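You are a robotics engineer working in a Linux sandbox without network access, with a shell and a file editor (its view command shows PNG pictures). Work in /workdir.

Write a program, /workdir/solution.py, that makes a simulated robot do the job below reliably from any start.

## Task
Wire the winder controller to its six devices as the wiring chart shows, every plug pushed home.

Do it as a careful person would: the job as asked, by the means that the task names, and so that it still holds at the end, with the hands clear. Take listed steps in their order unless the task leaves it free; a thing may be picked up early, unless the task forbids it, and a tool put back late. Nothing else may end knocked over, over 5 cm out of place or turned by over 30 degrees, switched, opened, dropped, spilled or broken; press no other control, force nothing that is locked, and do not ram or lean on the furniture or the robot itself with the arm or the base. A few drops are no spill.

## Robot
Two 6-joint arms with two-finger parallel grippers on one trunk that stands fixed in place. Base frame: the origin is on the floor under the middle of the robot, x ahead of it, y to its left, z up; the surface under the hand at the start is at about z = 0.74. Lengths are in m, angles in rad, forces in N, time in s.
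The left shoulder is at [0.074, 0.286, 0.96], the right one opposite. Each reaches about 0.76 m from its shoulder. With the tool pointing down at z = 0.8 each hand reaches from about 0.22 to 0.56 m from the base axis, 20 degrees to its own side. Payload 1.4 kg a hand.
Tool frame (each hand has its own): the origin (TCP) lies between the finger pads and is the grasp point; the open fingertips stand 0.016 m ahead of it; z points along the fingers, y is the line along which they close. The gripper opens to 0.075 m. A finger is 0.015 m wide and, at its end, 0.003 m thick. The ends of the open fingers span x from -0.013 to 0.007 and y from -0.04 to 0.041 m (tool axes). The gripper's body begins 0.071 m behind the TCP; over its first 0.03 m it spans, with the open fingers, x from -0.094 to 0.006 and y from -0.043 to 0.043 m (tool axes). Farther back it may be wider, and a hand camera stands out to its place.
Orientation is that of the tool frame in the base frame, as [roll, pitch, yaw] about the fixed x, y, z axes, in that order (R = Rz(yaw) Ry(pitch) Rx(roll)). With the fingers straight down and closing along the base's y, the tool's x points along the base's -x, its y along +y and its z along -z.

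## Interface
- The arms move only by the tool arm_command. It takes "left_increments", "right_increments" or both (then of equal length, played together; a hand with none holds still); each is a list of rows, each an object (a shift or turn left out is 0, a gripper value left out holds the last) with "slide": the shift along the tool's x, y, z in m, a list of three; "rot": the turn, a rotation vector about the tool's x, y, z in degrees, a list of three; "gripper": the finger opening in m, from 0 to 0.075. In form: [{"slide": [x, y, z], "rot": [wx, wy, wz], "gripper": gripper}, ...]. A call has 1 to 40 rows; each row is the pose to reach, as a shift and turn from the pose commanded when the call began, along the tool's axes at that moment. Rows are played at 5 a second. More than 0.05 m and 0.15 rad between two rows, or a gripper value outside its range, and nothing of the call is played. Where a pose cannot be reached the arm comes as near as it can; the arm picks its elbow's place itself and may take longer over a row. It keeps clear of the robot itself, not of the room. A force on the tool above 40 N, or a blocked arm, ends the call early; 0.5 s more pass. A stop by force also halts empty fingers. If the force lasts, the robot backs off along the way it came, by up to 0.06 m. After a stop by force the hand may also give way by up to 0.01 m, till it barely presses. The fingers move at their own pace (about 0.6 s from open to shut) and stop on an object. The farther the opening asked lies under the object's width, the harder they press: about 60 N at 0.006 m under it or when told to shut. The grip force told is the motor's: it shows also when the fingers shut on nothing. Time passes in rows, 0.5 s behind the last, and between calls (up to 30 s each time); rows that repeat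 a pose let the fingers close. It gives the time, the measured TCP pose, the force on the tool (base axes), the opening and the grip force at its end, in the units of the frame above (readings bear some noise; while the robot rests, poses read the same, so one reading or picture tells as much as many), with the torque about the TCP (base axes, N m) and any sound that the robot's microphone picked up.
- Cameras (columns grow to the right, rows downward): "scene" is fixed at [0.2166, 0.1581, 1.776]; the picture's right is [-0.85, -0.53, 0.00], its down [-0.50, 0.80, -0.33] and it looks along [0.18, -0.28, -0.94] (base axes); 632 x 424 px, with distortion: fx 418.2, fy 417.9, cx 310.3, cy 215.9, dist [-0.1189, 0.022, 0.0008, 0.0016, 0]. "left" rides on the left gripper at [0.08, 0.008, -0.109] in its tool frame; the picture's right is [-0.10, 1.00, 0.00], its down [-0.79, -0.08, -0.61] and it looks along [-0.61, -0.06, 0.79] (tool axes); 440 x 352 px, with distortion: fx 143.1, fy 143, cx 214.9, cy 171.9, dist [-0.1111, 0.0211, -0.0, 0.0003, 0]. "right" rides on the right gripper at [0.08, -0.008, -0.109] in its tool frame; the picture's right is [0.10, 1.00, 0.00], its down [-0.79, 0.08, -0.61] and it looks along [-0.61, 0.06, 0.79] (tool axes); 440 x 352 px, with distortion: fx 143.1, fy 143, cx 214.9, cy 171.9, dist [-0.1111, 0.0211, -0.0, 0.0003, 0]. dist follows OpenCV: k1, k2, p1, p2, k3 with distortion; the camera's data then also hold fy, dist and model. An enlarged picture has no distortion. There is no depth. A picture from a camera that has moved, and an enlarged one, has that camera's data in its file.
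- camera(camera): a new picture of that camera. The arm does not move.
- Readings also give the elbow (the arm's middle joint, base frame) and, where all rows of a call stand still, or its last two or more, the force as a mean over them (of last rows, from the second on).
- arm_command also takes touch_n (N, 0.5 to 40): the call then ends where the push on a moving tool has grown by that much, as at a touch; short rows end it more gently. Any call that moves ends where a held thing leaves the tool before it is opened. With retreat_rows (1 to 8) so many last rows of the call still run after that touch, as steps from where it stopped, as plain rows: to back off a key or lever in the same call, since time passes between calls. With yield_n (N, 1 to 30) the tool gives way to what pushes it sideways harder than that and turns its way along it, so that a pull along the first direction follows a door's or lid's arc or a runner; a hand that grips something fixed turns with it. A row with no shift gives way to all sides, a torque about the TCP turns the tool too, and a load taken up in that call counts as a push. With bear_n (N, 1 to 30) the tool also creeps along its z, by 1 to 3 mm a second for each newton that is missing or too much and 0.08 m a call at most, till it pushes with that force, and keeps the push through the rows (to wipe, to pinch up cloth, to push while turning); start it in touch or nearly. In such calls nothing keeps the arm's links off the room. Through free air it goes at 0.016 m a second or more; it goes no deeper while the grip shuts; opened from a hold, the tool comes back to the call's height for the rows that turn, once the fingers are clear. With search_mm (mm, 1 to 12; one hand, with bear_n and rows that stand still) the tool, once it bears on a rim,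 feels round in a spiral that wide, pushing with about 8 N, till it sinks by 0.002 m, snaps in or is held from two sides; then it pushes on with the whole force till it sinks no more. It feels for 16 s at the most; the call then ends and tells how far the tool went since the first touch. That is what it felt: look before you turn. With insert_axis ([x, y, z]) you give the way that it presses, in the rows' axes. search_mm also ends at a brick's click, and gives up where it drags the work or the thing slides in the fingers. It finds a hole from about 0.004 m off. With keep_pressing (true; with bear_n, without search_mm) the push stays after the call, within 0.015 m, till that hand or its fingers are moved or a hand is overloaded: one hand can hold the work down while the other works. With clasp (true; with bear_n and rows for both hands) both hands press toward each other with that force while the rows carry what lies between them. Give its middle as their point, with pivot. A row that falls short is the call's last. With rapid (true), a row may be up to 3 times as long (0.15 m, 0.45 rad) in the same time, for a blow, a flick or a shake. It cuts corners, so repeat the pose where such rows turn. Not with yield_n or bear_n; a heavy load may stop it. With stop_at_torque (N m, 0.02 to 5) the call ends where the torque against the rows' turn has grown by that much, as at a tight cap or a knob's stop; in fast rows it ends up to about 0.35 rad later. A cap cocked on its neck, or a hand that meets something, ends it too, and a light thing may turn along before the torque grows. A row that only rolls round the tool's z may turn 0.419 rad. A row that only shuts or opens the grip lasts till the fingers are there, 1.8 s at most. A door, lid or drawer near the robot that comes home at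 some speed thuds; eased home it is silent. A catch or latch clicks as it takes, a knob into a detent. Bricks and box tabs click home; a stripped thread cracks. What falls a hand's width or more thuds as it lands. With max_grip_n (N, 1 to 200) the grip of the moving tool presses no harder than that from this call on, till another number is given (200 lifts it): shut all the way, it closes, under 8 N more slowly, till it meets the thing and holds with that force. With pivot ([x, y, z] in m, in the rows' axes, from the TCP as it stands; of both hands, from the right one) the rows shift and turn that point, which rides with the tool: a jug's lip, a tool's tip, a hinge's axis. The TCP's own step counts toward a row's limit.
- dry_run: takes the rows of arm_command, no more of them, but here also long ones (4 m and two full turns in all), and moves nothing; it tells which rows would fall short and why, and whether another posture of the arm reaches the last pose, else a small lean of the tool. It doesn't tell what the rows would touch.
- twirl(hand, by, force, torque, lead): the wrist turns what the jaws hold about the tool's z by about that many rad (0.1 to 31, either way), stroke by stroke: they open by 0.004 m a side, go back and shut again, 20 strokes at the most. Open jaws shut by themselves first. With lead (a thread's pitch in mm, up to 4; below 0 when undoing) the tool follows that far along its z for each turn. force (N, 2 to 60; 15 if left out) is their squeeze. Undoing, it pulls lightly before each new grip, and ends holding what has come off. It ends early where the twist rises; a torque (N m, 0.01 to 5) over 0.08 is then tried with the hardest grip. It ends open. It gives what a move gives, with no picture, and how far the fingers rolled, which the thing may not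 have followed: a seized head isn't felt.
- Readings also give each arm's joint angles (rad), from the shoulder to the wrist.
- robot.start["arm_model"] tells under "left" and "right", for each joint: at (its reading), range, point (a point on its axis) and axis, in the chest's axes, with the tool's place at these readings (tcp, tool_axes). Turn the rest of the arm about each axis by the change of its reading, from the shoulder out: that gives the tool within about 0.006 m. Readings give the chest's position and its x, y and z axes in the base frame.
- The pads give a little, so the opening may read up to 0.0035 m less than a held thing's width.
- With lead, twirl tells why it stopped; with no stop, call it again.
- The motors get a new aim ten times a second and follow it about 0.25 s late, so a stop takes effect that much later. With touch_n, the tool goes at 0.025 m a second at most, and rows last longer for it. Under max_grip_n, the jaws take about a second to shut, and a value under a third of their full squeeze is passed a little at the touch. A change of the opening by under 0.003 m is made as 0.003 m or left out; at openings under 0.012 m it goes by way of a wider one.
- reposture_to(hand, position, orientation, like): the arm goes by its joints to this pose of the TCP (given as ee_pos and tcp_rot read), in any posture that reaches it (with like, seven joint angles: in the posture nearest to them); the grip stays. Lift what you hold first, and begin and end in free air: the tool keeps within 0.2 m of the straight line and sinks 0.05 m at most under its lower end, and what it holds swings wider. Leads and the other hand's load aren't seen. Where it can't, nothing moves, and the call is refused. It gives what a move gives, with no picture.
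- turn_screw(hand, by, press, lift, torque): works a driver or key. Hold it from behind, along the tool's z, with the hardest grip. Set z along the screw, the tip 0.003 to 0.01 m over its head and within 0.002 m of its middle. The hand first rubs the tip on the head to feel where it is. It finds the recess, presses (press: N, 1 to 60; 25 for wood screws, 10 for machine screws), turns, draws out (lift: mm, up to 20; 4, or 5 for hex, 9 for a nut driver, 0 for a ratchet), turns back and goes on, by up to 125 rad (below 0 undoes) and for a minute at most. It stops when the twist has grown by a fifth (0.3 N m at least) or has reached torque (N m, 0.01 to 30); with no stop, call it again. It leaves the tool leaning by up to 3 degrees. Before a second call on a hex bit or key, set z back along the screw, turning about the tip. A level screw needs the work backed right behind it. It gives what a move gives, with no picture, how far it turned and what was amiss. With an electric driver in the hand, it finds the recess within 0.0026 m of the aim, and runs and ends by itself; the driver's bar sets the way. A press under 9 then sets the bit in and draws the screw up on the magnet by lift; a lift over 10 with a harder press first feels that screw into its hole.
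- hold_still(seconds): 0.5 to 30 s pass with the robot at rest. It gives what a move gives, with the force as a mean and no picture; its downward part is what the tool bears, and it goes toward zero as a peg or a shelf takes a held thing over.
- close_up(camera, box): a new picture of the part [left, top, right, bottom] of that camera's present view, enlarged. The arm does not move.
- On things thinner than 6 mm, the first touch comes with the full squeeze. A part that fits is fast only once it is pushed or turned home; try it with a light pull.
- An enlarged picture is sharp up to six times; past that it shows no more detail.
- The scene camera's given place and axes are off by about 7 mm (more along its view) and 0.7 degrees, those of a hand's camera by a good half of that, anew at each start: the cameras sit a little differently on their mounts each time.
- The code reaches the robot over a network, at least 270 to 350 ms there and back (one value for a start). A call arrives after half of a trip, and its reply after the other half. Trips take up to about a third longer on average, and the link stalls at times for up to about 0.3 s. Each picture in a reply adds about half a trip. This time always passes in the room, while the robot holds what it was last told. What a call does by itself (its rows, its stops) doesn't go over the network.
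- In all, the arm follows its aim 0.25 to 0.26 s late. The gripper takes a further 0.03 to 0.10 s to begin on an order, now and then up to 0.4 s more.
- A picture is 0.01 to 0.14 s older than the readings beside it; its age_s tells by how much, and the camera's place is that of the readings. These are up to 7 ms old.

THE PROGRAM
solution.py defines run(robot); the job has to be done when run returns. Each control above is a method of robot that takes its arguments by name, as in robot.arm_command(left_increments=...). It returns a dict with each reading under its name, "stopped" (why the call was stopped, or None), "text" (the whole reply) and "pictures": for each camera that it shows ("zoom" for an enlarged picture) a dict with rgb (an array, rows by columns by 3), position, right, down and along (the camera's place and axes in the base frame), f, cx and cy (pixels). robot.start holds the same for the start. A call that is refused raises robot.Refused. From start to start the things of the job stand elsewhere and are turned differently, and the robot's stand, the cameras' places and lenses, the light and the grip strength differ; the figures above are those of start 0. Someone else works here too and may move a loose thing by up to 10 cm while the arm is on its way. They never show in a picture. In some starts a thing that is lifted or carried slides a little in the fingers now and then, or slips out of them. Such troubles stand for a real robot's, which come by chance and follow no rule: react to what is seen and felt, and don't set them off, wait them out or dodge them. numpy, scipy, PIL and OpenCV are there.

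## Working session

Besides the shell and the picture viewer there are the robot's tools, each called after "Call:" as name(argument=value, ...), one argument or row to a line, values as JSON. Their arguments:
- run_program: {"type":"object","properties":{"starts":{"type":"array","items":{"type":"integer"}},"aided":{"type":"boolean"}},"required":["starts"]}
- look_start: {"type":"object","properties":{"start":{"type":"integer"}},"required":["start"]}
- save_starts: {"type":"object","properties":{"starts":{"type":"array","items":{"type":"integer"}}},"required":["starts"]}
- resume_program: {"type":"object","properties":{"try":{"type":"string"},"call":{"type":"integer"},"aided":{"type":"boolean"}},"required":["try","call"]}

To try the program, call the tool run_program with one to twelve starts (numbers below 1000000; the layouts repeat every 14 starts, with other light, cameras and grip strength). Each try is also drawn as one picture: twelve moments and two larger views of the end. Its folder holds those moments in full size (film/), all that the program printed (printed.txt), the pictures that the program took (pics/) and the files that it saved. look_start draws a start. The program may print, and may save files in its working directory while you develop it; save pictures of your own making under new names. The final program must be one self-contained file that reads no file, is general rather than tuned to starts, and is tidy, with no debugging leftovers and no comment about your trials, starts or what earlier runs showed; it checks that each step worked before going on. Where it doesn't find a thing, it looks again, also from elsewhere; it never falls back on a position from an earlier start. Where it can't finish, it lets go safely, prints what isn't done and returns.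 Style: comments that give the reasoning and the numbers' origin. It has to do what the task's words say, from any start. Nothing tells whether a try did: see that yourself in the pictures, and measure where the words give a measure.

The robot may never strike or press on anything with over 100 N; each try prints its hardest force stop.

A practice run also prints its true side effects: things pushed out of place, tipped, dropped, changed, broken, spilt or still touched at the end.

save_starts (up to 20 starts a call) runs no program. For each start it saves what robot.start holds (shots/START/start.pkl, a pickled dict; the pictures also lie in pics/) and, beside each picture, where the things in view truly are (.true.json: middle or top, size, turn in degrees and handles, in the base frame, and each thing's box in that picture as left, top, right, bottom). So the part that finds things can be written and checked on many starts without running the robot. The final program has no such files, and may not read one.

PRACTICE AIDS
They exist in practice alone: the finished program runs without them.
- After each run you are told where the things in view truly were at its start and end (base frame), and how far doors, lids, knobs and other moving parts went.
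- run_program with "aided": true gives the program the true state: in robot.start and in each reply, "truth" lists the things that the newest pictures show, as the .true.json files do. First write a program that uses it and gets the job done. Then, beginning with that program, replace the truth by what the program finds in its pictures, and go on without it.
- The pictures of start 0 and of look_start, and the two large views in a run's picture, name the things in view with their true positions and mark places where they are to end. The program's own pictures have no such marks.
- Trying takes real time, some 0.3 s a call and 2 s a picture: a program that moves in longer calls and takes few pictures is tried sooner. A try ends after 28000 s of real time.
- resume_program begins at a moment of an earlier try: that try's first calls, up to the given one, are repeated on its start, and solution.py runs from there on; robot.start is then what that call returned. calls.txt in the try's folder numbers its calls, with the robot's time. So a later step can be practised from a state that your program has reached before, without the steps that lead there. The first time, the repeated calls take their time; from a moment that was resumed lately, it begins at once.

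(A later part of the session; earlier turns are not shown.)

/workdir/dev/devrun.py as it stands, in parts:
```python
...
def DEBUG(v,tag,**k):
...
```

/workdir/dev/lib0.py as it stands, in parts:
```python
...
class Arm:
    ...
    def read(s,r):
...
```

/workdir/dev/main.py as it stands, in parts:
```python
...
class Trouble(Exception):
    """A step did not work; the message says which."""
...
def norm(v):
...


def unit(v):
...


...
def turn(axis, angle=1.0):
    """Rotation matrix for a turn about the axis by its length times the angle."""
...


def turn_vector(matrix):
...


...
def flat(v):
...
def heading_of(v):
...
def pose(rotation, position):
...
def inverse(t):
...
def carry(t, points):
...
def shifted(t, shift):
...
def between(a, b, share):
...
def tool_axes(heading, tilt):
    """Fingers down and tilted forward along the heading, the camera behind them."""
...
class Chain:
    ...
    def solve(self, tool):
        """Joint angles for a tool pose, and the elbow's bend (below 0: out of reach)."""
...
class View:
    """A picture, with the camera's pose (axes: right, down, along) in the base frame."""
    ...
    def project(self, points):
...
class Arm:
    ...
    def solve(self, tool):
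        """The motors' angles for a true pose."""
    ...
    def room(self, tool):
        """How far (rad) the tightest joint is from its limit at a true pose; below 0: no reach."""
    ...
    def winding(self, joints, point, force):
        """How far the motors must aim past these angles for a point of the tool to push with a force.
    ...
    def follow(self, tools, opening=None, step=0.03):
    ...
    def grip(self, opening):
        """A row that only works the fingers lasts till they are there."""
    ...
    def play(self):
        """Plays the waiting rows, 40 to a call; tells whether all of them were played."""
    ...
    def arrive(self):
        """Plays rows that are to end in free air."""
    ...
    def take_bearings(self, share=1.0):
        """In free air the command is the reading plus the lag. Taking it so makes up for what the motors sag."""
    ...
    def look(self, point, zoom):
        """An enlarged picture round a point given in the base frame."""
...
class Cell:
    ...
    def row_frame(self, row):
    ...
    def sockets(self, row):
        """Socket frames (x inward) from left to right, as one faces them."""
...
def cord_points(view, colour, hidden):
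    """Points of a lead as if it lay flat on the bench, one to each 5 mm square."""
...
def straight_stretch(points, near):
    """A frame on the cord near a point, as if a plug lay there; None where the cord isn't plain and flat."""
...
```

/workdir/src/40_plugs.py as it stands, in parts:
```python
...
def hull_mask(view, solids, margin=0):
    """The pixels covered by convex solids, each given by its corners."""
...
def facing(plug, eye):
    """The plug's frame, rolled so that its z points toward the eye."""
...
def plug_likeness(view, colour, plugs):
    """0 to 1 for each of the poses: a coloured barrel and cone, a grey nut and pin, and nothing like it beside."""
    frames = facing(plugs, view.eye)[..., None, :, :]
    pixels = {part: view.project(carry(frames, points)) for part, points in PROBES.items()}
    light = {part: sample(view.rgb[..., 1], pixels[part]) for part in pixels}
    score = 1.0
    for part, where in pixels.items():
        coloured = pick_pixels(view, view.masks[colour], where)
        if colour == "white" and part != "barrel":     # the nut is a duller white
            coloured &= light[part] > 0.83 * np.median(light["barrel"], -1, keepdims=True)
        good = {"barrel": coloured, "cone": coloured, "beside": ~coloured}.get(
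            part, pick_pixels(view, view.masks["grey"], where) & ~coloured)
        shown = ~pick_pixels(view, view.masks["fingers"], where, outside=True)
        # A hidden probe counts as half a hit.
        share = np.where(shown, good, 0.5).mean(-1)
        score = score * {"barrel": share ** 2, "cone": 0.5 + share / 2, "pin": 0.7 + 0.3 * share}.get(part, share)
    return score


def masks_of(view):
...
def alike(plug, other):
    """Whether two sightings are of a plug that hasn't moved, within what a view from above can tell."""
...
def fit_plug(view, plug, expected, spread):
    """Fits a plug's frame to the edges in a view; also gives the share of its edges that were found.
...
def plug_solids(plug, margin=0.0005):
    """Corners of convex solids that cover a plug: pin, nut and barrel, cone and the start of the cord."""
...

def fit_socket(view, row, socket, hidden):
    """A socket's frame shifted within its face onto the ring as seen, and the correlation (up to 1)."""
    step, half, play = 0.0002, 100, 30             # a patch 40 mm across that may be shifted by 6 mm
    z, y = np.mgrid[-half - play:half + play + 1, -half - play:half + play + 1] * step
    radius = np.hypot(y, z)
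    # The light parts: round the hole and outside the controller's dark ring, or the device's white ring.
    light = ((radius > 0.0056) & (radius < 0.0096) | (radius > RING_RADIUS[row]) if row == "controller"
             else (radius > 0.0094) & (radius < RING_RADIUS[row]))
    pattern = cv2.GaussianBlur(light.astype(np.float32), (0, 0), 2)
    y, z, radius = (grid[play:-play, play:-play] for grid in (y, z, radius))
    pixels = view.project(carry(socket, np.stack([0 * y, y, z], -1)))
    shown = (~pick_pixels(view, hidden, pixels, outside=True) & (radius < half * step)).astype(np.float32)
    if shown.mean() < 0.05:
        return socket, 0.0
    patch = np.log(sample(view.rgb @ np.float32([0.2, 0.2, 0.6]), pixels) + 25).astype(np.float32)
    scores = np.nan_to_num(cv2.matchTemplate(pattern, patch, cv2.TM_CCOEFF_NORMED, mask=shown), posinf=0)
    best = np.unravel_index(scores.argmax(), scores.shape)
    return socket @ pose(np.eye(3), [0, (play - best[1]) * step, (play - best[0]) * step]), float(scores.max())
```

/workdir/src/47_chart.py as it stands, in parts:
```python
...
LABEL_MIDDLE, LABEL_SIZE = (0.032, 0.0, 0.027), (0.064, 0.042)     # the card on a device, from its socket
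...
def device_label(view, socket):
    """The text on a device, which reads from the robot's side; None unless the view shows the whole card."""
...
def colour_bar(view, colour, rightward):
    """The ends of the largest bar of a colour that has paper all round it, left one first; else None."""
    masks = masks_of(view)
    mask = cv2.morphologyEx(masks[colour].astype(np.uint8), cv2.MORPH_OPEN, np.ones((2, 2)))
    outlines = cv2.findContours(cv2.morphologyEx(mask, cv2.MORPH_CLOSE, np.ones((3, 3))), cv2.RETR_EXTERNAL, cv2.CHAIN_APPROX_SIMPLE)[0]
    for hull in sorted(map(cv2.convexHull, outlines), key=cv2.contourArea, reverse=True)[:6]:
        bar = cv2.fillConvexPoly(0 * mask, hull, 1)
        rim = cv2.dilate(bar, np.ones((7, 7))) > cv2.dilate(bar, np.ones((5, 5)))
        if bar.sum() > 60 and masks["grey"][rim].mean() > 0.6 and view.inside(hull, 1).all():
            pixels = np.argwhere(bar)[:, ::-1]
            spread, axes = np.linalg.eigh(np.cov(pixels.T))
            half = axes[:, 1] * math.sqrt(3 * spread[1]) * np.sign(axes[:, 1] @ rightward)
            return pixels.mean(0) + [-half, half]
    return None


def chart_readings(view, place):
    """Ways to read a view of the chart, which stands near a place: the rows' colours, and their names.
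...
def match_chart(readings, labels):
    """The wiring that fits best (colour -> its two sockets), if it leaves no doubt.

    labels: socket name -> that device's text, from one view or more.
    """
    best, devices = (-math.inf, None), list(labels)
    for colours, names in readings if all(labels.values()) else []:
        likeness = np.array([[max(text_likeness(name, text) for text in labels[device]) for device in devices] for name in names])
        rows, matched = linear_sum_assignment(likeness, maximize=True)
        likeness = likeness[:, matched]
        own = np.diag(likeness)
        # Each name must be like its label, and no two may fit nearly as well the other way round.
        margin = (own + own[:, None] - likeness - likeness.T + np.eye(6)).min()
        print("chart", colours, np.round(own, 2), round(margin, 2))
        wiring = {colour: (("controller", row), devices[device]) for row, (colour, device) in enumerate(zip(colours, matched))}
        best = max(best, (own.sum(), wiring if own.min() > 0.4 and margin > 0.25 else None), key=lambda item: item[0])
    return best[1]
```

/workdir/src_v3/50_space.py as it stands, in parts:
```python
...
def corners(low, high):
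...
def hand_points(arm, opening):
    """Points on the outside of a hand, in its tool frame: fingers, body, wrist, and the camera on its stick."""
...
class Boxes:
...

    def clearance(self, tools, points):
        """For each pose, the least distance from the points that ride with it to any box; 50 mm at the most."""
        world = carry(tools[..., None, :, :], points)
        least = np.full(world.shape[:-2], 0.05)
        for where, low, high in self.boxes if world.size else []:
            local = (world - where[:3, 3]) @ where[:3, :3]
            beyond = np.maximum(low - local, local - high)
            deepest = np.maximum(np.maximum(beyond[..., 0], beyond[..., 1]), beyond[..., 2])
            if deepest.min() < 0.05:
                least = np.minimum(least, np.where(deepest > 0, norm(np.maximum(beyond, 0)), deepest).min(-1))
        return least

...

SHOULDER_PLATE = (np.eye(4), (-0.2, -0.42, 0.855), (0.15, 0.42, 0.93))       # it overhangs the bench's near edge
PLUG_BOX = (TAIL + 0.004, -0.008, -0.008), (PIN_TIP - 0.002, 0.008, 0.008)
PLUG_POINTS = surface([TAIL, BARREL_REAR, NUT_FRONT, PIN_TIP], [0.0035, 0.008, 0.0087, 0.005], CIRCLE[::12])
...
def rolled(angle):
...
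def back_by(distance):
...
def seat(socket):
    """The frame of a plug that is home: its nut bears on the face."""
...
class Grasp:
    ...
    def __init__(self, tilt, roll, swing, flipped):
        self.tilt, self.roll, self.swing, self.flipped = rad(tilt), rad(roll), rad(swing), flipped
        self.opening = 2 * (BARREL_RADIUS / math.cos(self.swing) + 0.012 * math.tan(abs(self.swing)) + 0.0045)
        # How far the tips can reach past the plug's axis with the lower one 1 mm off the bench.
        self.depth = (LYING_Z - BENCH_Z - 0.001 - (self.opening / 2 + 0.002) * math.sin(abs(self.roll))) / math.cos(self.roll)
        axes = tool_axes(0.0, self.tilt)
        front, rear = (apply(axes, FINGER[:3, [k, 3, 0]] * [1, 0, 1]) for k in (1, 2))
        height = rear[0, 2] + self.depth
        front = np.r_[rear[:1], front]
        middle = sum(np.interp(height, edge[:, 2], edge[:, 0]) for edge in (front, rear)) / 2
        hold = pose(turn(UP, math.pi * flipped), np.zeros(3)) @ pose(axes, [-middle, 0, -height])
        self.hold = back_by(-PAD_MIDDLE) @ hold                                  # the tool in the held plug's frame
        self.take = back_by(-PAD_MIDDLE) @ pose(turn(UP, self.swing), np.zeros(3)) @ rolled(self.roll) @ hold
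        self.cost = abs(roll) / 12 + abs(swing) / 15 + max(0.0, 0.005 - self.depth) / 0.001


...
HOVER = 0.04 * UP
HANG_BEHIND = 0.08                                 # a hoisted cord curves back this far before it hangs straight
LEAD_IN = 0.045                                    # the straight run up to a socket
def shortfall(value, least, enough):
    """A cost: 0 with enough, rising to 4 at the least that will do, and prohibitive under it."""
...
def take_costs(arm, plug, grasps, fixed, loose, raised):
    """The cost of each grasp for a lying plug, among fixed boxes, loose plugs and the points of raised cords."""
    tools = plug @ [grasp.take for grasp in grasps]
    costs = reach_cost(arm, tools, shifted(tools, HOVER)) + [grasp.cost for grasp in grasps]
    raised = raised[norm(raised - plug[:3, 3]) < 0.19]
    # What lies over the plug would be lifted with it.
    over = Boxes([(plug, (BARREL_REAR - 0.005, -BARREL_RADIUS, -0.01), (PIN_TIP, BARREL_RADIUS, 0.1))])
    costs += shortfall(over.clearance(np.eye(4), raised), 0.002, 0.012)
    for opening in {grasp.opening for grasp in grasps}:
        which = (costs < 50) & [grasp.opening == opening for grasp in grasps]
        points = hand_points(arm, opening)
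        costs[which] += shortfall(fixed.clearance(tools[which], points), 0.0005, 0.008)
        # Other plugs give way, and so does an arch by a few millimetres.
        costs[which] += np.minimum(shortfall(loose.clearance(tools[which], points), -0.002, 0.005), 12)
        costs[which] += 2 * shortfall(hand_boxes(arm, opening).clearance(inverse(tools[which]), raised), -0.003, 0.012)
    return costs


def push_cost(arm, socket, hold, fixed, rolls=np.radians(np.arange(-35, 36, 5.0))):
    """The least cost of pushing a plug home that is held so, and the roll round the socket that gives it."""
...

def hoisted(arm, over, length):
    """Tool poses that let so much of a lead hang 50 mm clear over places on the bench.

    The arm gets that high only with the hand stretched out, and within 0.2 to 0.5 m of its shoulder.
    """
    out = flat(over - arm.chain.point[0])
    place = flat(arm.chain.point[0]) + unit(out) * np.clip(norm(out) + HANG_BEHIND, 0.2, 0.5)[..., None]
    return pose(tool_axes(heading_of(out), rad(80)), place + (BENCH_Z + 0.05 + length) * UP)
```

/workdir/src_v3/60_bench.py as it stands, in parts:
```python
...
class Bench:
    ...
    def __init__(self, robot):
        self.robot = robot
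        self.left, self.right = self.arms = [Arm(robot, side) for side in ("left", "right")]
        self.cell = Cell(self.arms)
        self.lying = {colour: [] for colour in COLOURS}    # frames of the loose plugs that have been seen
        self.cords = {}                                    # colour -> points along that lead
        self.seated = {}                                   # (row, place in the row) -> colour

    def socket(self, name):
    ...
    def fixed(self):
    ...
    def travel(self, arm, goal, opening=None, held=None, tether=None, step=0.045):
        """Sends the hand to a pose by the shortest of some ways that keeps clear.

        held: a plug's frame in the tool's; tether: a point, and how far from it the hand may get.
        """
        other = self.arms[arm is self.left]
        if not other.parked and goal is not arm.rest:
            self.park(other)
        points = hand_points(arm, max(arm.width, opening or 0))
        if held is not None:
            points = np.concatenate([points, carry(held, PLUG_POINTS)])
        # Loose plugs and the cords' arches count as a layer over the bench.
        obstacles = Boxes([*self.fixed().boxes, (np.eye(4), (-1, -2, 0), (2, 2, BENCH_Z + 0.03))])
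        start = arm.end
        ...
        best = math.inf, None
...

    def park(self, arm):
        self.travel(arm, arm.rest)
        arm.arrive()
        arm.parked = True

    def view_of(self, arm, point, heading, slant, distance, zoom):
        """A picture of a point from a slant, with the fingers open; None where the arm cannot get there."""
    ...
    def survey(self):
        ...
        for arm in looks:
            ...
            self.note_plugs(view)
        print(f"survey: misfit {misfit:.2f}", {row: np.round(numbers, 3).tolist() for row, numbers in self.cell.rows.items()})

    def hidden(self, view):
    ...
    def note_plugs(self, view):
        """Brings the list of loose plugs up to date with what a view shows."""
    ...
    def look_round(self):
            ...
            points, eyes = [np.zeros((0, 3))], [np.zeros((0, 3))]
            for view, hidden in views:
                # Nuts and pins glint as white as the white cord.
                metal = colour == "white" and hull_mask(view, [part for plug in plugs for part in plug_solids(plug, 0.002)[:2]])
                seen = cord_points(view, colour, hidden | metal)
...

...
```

```bash
cd /workdir; cp -r src src_v4; cat > src/70_hands.py <<'EOF'
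# ---- Handling a lead -----------------------------------------------------------------------
PIN_LENGTH = PIN_TIP - NUT_FRONT
PLUG_WIDTH = 0.0135, 0.0165                        # the 16 mm barrel reads 15; a cord caught beside it adds 2.5
CORD_WIDTH = 0.001, 0.0055                         # the pads give, so the 4.4 mm cord reads less
IN_HAND_SPREAD = np.array([0.004, 0.0007, 0.002, 0.1, 0.03])     # flat pads leave a plug free in their plane only
TWISTS = np.radians([0, 6, 12, 6, 0, -6, -12, -6])
BEFORE_FACE = -0.008                               # from here the camera sees both the pin and the hole
ON_RIM, HOME = 0.0025, 0.0098                      # limits of the depth as read; a plug short of its catch is 8 mm in


class Push:
    """A held plug on its way into a socket. Depths are those of the pin's tip inside the face.

    A cant of two degrees jams the pin against any push that the arm can give. The soft wrist tips by
    that much for each 7 mm that its aim lies beyond the pin, so the aim only ever sweeps up from
    behind, while the force comes from winding up the joints. Twisting to and fro frees the rest.
    """

    def __init__(self, arm, socket, held, roll):
        self.arm, self.socket, self.held, self.roll = arm, socket, held, roll

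    def tool_at(self, depth, twist=0.0):
        return seat(self.socket) @ back_by(PIN_LENGTH - np.asarray(depth)) @ rolled(self.roll + twist) @ inverse(self.held)

    @property
    def depth(self):
        """As the motors read it, which is too deep by 0.4 mm for each newton of push."""
        return carry(inverse(self.socket) @ self.arm.tool @ self.held, PIN_TIP * AHEAD)[0]

    def bear(self, depths, forces=0.0, twisting=False):
        """Adds rows that aim at these depths and bear along the socket with these forces."""
        depths, forces = np.broadcast_arrays(depths, forces)
        free = twisting * TWISTS[self.arm.room(self.tool_at(ON_RIM, TWISTS)) > 0.02]
        twists = np.clip(np.resize(TWISTS, len(depths)), free.min(initial=0), free.max(initial=0))
        path = self.arm.solve(self.tool_at(depths, twists))
        self.arm.add(path, winding=self.arm.winding(path, self.held[:3, 3], np.outer(forces, self.socket[:3, 0])))

    def enter(self):
        """Takes a last bearing just before the face, then sets the pin in with a light push."""
        self.bear([-0.005, -0.0025])
        self.arm.play()
        STATE(self, "before")  # dbg
        self.arm.take_bearings()
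        self.bear([-0.0005, 0.0015, 0.0015])
        self.bear(np.linspace(0.001, 0.003, 9), np.minimum(np.arange(3, 12), 8), twisting=True)

    def drive(self, depth):
        """Pushes on from a depth, ever harder; tells whether the plug was heard to snap in."""
        for force in (24, 29, 34):                 # the robot stops at 40 N
            self.bear(np.linspace(depth, 0.01, 13), force * np.minimum(np.linspace(0.45, 1.4, 13), 1), twisting=True)
            self.bear([0.01, 0.01], [10, 3])       # eased off, the depth reads true
            self.arm.play()
            STATE(self, f"drive {force}")  # dbg
            if "snap" in self.arm.heard or not ON_RIM < self.depth < HOME:
                break
            depth = self.depth - 0.002
        return "snap" in self.arm.heard

    def withdraw(self):
        """Draws the pin out, pulling harder as long as it sticks; tells whether it came."""
        for force in (2, 6, 12):
            self.bear([self.depth - 0.003], np.linspace(0, -force, 9), twisting=True)
            self.arm.play()
            STATE(self, f"pull {force}")  # dbg
            if self.depth < -0.002:
                return True
        return False


class Hands(Bench):
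    """Taking, laying and plugging in. Each of these checks itself, and raises Trouble if it didn't work."""

    def pinch(self, arm, tool, grasp, narrow, widths, up=UP):
        """Goes down to a grasp's pose and shuts the fingers."""
        # The fingers narrow while their tips are still above any cord that lies alongside, so as not to catch it.
        above = shifted(tool, max(0.0, grasp.depth - 0.001) * up)
        arm.follow([shifted(tool, 0.02 * up), above, above], grasp.opening, step=0.01)
        arm.play()
        short = (arm.tool - above)[:3, 3] @ up
        if short < 0.005:
            arm.grip(narrow)
            arm.follow([shifted(tool, -0.001 * up)] * 3)
            arm.grip(0.0)
            arm.play()
        print("  down", np.round((arm.tool - tool)[:3, 3] * 1000, 1), f"short {short * 1000:.1f} width {arm.width * 1000:.1f}", arm.hitch or "")  # dbg
        if not widths[0] < arm.width < widths[1]:
            DEBUG(arm.look(tool[:3, 3], 2), "bad grip")  # dbg
            self.let_go(arm, up)
            raise Trouble("the fingers were held up" if short >= 0.005 else "the fingers shut on the wrong thing")

    def take_plug(self, arm, colour, plug, grasp):
        """Picks a plug up and gives its frame in the tool's."""
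        self.travel(arm, shifted(plug @ grasp.take, HOVER), 0.045)
        view = arm.look(plug[:3, 3], 3.5)
        self.note_plugs(view)
        DEBUG(view, "hover", plug=(view.plugs[colour] or [plug])[0])  # dbg
        near = [other for other in view.plugs[colour] if alike(plug, other)]
        if not near:
            raise Trouble(f"the {colour} plug is no longer where it was seen")
        print("  plug", np.round(near[0][:3, 3] * 1000, 1), "moved", np.round((near[0] - plug)[:3, 3] * 1000, 1))  # dbg
        self.pinch(arm, near[0] @ grasp.take, grasp, 2 * BARREL_RADIUS + 0.002, PLUG_WIDTH)
        arm.follow([shifted(arm.end, HOVER)], step=0.02)
        self.lying[colour] = [other for other in self.lying[colour] if other is not near[0]]
        return inverse(grasp.hold)

    def take_cord(self, arm, colour, stretch, grasp):
        """Picks a cord up at a straight stretch."""
        self.travel(arm, shifted(stretch @ grasp.take, HOVER), 0.045)
        view = arm.look(stretch[:3, 3], 2.5)
        DEBUG(view, "cord", plug=stretch)  # dbg
        seen = straight_stretch(cord_points(view, colour, self.hidden(view)), stretch[:3, 3])
        if seen is None or abs(seen[:3, 0] @ stretch[:3, 0]) < 0.9:
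            raise Trouble(f"the {colour} cord is no longer where it was seen")
        self.pinch(arm, shifted(stretch, seen[:3, 3] - stretch[:3, 3]) @ grasp.take, grasp, 0.013, CORD_WIDTH)
        arm.follow([shifted(arm.end, HOVER)], step=0.02)

    @staticmethod
    def held_plug(view, colour, held):
        """How a plug truly lies in the fingers: its frame in the tool's."""
        if view.width < PLUG_WIDTH[0]:
            raise Trouble(f"the {colour} plug slipped out of the fingers")
        expected = view.tool @ held
        plug, share = fit_plug(view, expected, expected, IN_HAND_SPREAD)
        if share < 0.75:                           # it may have slid or tipped, farther than a fit reaches
            slides = np.array(list(itertools.product(np.arange(-0.016, 0.0161, 0.002), [0], np.arange(-0.008, 0.0081, 0.002))))
            plugs = (expected @ pose(turn(ACROSS, np.radians(np.arange(-36, 37, 6)))[:, None], slides)).reshape(-1, 4, 4)
            starts = plugs[np.argsort(-plug_likeness(view, colour, plugs))[:24:3]]
            other, more = max((fit_plug(view, start, start, IN_HAND_SPREAD) for start in starts), key=lambda fit: fit[1])
            if more > max(0.7, share + 0.1):
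                plug = other
            print(f"  other fit {more:.2f}")  # dbg
        moved = inverse(expected) @ plug  # dbg
        print("  in hand", np.round(moved[:3, 3] * 1000, 1), np.round(np.degrees(turn_vector(moved[:3, :3])), 1), f"{share:.2f}", view.width)  # dbg
        return inverse(view.tool) @ plug

    @staticmethod
    def let_go(arm, way):
        """Opens the fingers with no load on them, and draws the hand back."""
        arm.follow([arm.end] * 2)
        arm.grip(0.028)
        arm.follow([shifted(arm.end, 0.045 * way)], step=0.02)

    def put_down(self, arm, held, plug, tether=None):
        """Lays the held plug on the bench and lets go of it."""
        tool = plug @ inverse(held)
        self.travel(arm, shifted(tool, HOVER), held=held, tether=tether)
        arm.follow([shifted(tool, 0.002 * UP)], step=0.015)
        self.let_go(arm, UP)
        arm.arrive()

    def lay(self, arm, length, spot, end, held=None, tether=None):
        """Draws the lead out from under other cords by lifting it till it hangs, and lays it down on top of them.

        The plug at that length from the hand lands on the spot; the hand ends at the end pose.
        """
        first, top = hoisted(arm, arm.end, arm.end[:3, 3], length), hoisted(arm, end, spot, length)
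        # A hand that sinks as fast as it moves off leaves the lead straight, and neither drags nor pushes its plug.
        away = flat(end[:3, 3] - spot)
        sunk = min(0.6 * length, norm(away))
        share = min(1.0, (sunk + 0.05) / (top[2, 3] - end[2, 3]))
        halfway = pose(between(top, end, share)[:3, :3], flat(spot) + sunk * unit(away) + (BENCH_Z + length - sunk) * UP)
        for tool, step in ((first, 0.04), (top, 0.025), (shifted(top, -0.045 * UP), 0.015), (halfway, 0.035)):
            tool, cost = eased(arm, tool, tether)
            print("  lay", np.round(tool[:3, 3], 3), f"{cost:.1f}") if cost else None  # dbg
            if cost < 50:
                self.travel(arm, tool, held=held, tether=tether, step=step)
        self.travel(arm, end, held=held, tether=tether, step=0.035)

    def insert(self, arm, colour, name, held, tether):
        """Pushes the held plug home and lets go of it."""
        push = Push(arm, self.socket(name), held, push_cost(arm, self.socket(name), inverse(held), self.fixed())[1])
        self.travel(arm, push.tool_at(PIN_LENGTH - LEAD_IN), held=held, tether=tether)
        for _ in range(4):
            arm.follow([push.tool_at(BEFORE_FACE)], step=0.0125)
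            view = arm.look(push.socket[:3, 3], 4)
            push.held = self.held_plug(view, colour, push.held)
            seen, score = fit_socket(view, name[0], push.socket, view.tool @ push.held)
            print("  socket", np.round((inverse(push.socket) @ seen)[:3, 3] * 1000, 1), f"{score:.2f}", "depth", round(push.depth * 1000, 1))  # dbg
            DEBUG(view, "near", plug=view.tool @ push.held, socket=seen)  # dbg
            if score > 0.7:
                push.socket = seen
            home = push.tool_at(PIN_LENGTH)
            if min(arm.room(home), self.fixed().clearance(home, hand_points(arm, arm.width))) < 0:
                raise Trouble(f"the {colour} plug cannot be pushed home as it is held")
            # After a large correction the pin's place is looked at once more.
            if gap(view.tool, push.tool_at(BEFORE_FACE))[1] > rad(6):
                continue
            push.enter()
            snapped = push.drive(0.001)
            if snapped or push.depth > HOME or not push.withdraw():
                self.seated[name] = colour
                if not snapped:
                    self.unsure.add(name)
                return self.leave(push)
        arm.follow([push.tool_at(-0.02)], step=0.01)
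        raise Trouble(f"the {colour} plug did not go home")

    def leave(self, push):
        """Takes the load off a plug that is in its socket, and lets go of it."""
        push.bear([min(push.depth + 0.001, PIN_LENGTH)])
        self.let_go(push.arm, -push.arm.end[:3, 2])

    def push_again(self, arm, name, grasp, out):
        """Takes hold of a plug that stands so far out of its socket, and pushes it home."""
        roll = push_cost(arm, self.socket(name), grasp.hold, self.fixed())[1]
        plug = seat(self.socket(name)) @ back_by(out)
        up = (plug @ rolled(roll))[:3, 2]
        self.travel(arm, shifted(plug @ rolled(roll) @ grasp.hold, 0.04 * up), 0.045)
        view = arm.look(plug[:3, 3], 3.5)
        seen, score = fit_socket(view, name[0], self.socket(name), plug)
        DEBUG(view, "again", plug=plug, socket=seen)  # dbg
        socket = seen if score > 0.7 else self.socket(name)
        plug = seat(socket) @ back_by(out) @ rolled(roll)
        self.pinch(arm, plug @ grasp.hold, grasp, 2 * BARREL_RADIUS + 0.002, PLUG_WIDTH, up)
        push = Push(arm, socket, inverse(arm.tool) @ plug, roll)
        push.drive(PIN_LENGTH - out - 0.002)
        self.leave(push)
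EOF
python - <<'EOF'
import re
def sub(f,a,b,n=1):
    s=open(f).read(); assert s.count(a)>=1,(f,a); open(f,'w').write(s.replace(a,b) if n==0 else s.replace(a,b,n))
# plugs
f='src/40_plugs.py'
sub(f,'''    frames = facing(plugs, view.eye)[..., None, :, :]
''','''    frames, masks = facing(plugs, view.eye)[..., None, :, :], masks_of(view)
''')
sub(f,'view.masks[colour], where','masks[colour], where'); sub(f,'view.masks["grey"], where','masks["grey"], where'); sub(f,'view.masks["fingers"], where','masks["fingers"], where')
sub(f,'''def fit_socket(view, row, socket, hidden):
    """A socket's frame shifted within its face onto the ring as seen, and the correlation (up to 1)."""
''','''def fit_socket(view, row, socket, *plugs):
    """A socket's frame shifted within its face onto the ring as seen past the plugs, and the correlation (up to 1)."""
    hidden = masks_of(view)["fingers"] | hull_mask(view, [part for plug in plugs for part in plug_solids(plug)], 1)
''')
s=open(f).read().rstrip('\n')+'''


def standing_out(view, row, socket, colour):
    """How far a plug of that colour stands out of a socket; None if the view shows none there."""
    for _ in range(2):
        socket = fit_socket(view, row, socket, seat(socket), seat(socket) @ back_by(0.008))[0]
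    plugs = seat(socket) @ back_by(np.arange(-0.003, 0.0131, 0.001))
    likeness = plug_likeness(view, colour, plugs)
    if likeness.max() < 0.25:
        return None
    # The hole keeps the plug on the socket's axis, so only its depth is free.
    plug = fit_plug(view, plugs[likeness > 0.97 * likeness.max()].mean(0), seat(socket), np.array([0.01, 0.0004, 0.0004, 0.02, 0.02]))[0]
    return -carry(inverse(seat(socket)), plug[:3, 3])[0]


'''
open(f,'w').write(s)
# chart
f='src/47_chart.py'
sub(f,'''            half = axes[:, 1] * math.sqrt(3 * spread[1]) * np.sign(axes[:, 1] @ rightward)
            return pixels.mean(0) + [-half, half]
''','''            if spread[1] > 6 * spread[0]:
                half = axes[:, 1] * math.sqrt(3 * spread[1]) * np.sign(axes[:, 1] @ rightward)
                return pixels.mean(0) + [-half, half]
''')
sub(f,'''"""The ends of the largest bar of a colour that has paper all round it, left one first; else None."""''','''"""The ends of the largest long bar of a colour that has paper all round it, left one first; else None."""''')
sub(f,'round(margin, 2))\n','round(margin, 2))  # dbg\n')
# space
f='src/50_space.py'
sub(f,'''SHOULDER_PLATE = (np.eye(4), (-0.2, -0.42, 0.855), (0.15, 0.42, 0.93))       # it overhangs the bench's near edge
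''','''# The trunk overhangs the bench's near edge: the robot stops a hand that comes into this box.
TRUNK = np.eye(4), (-0.2, -0.46, 0.77), (0.185, 0.46, 0.89)
''')
sub(f,'''    def clearance(self, tools, points):
        """For each pose, the least distance from the points that ride with it to any box; 50 mm at the most."""
''','''    def clearance(self, tools, points, margins=0.0):
        """For each pose, the least distance from the points that ride with it to any box; 50 mm at the most."""
''')
sub(f,'np.where(deepest > 0, norm(np.maximum(beyond, 0)), deepest).min(-1))','(np.where(deepest > 0, norm(np.maximum(beyond, 0)), deepest) - margins).min(-1))')
sub(f,'''        costs[which] += shortfall(fixed.clearance(tools[which], points), 0.0005, 0.008)
''','''        # Only the fingertips are placed by sight; the rest of the hand may be off by 3 degrees round them.
        costs[which] += shortfall(fixed.clearance(tools[which], points, 0.05 * norm(points)), -0.001, 0.008)
''')
sub(f,'self.cost = abs(roll) / 12 + abs(swing) / 15 +','self.cost = abs(roll) / 12 + (swing / 12) ** 2 +')
s=open(f).read(); i=s.index('def hoisted')
s=s[:i]+'''def hoisted(arm, tool, over, length):
    """Poses that let so much of a lead hang 50 mm clear over places on the bench.

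    For a short length the tool keeps its axes. Higher up the arm gets only with the hand stretched out,
    and within 0.2 to 0.5 m of its shoulder.
    """
    height = (BENCH_Z + 0.05 + length) * UP
    if length < 0.3:
        return pose(tool[..., :3, :3], flat(over) + height)
    out = flat(over - arm.chain.point[0])
    place = flat(arm.chain.point[0]) + unit(out) * np.clip(norm(out) + HANG_BEHIND, 0.2, 0.5)[..., None]
    return pose(tool_axes(heading_of(out), rad(80)), place + height)


def eased(arm, tools, tether):
    """The poses, leaned away from the shoulder and lowered as little as the arm and the tether need; and the cost."""
    lean, drop = np.array(list(itertools.product(np.radians(np.arange(0, 76, 15)), np.arange(0, 0.13, 0.04)))).T
    tools = tools[..., None, :, :]
    out = unit(flat(tools[..., :3, 3] - arm.chain.point[0]))
    options = pose(turn(np.cross(out, UP) * lean[:, None]) @ tools[..., :3, :3], tools[..., :3, 3] - drop[:, None] * UP)
    costs = lean / rad(60) + drop / 0.02 + 100 * (arm.room(options) < 0.08) + 100 * ((options[..., 2, 3] < BENCH_Z + 0.06) & (drop > 0))
    if tether:
        costs += 100 * (norm(options[..., :3, 3] - tether[0]) > tether[1])
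    best = costs.argmin(-1)[..., None, None, None]
    return np.take_along_axis(options, best, -3)[..., 0, :, :], costs.min(-1)


'''
open(f,'w').write(s)
for f in ('src/60_bench.py','src/80_job.py'): sub(f,'SHOULDER_PLATE','TRUNK',0)
f='src/60_bench.py'
sub(f,'''        self.seated = {}                                   # (row, place in the row) -> colour
''','''        self.crossings = np.zeros((0, 3))                  # where a cord runs over a loose plug
        self.seated = {}                                   # a socket's name (row, place in the row) -> colour
        self.unsure = set()                                # names of sockets whose plugs are still to be looked at
''')
sub(f,'''        print(f"survey: misfit {misfit:.2f}", {row: np.round(numbers, 3).tolist() for row, numbers in self.cell.rows.items()})
''','''        print(f"survey: misfit {misfit:.2f}", {row: np.round(numbers, 3).tolist() for row, numbers in self.cell.rows.items()})  # dbg

    def chart_views(self):
        """Pictures of the chart behind the controller, and a place near it: first from the scene camera, then a hand's."""
        controller = self.cell.row_frame("controller")
        for arm in self.arms:
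            self.park(arm)
        scene = View(self.robot.start["pictures"]["scene"])
        outline = scene.project(carry(controller, corners((0.11, -0.29, 0.0), (0.3, 0.27, 0.2))))
        box = np.clip([outline.min(0), outline.max(0)], 0, scene.rgb.shape[1::-1]).ravel().tolist()
        yield View(self.robot.close_up(camera="scene", box=box)["pictures"]["zoom"]), carry(controller, [0.2, 0, 0.12])
        for arm, side in itertools.product(self.arms, (0.0, 0.1, -0.1)):
            place = carry(controller, [0.2, side, 0.09])
            if view := self.view_of(arm, place, heading_of(controller[:3, 0]), rad(55), 0.42, 2):
                yield view, place

    def read_chart(self):
        """The wiring that the chart shows: colour -> the names of its two sockets."""
        devices = [(row, k) for row in ("left", "right") for k in range(ROW_COUNT[row])]
        labels, readings = {name: [] for name in devices}, []

        def note_labels(views):
            for view, name in itertools.product(filter(None, views), devices):
                if norm(view.eye - self.socket(name)[:3, 3]) < 0.4 and (text := device_label(view, self.socket(name))):
                    labels[name].append(text)

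        note_labels(self.cell.views)
        for count, (view, place) in enumerate(self.chart_views()):
            DEBUG(view, "chart")  # dbg
            readings += chart_readings(view, place)
            if count == 1:                         # the labels may be to blame, so they get a closer look too
                note_labels([self.view_of(arm, carry(self.cell.row_frame(arm.side), LABEL_MIDDLE), 0.0, rad(20), 0.28, 2.5)
                             for arm in self.arms])
            if wiring := match_chart(readings, labels):
                return wiring
        raise Trouble("the wiring chart could not be read")
''')
sub(f,'''    def park(self, arm):
        self.travel(arm, arm.rest)
        arm.arrive()
        arm.parked = True
''','''    def park(self, arm):
        if not arm.parked:
            self.travel(arm, arm.rest)
            arm.arrive()
            arm.parked = True
''')
sub(f,'''        other = self.arms[arm is self.left]
        if not other.parked and goal is not arm.rest:
            self.park(other)
''','''        if goal is not arm.rest:
            self.park(self.arms[arm is self.left])
''')
sub(f,'''        for view, hidden in views:
            DEBUG(view, "top", lying=self.lying, cords=self.cords, crossings=self.crossings)
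''','''        [DEBUG(view, "top", lying=self.lying, cords=self.cords, crossings=self.crossings) for view, hidden in views]  # dbg
''')
EOF
grep -n "def seat\|def back_by\|def rolled" src/*.py
```

```text
src/50_space.py:71:def rolled(angle):
src/50_space.py:75:def back_by(distance):
src/50_space.py:79:def seat(socket):
src/60_bench.py:23:    def seats(self, colour):
```

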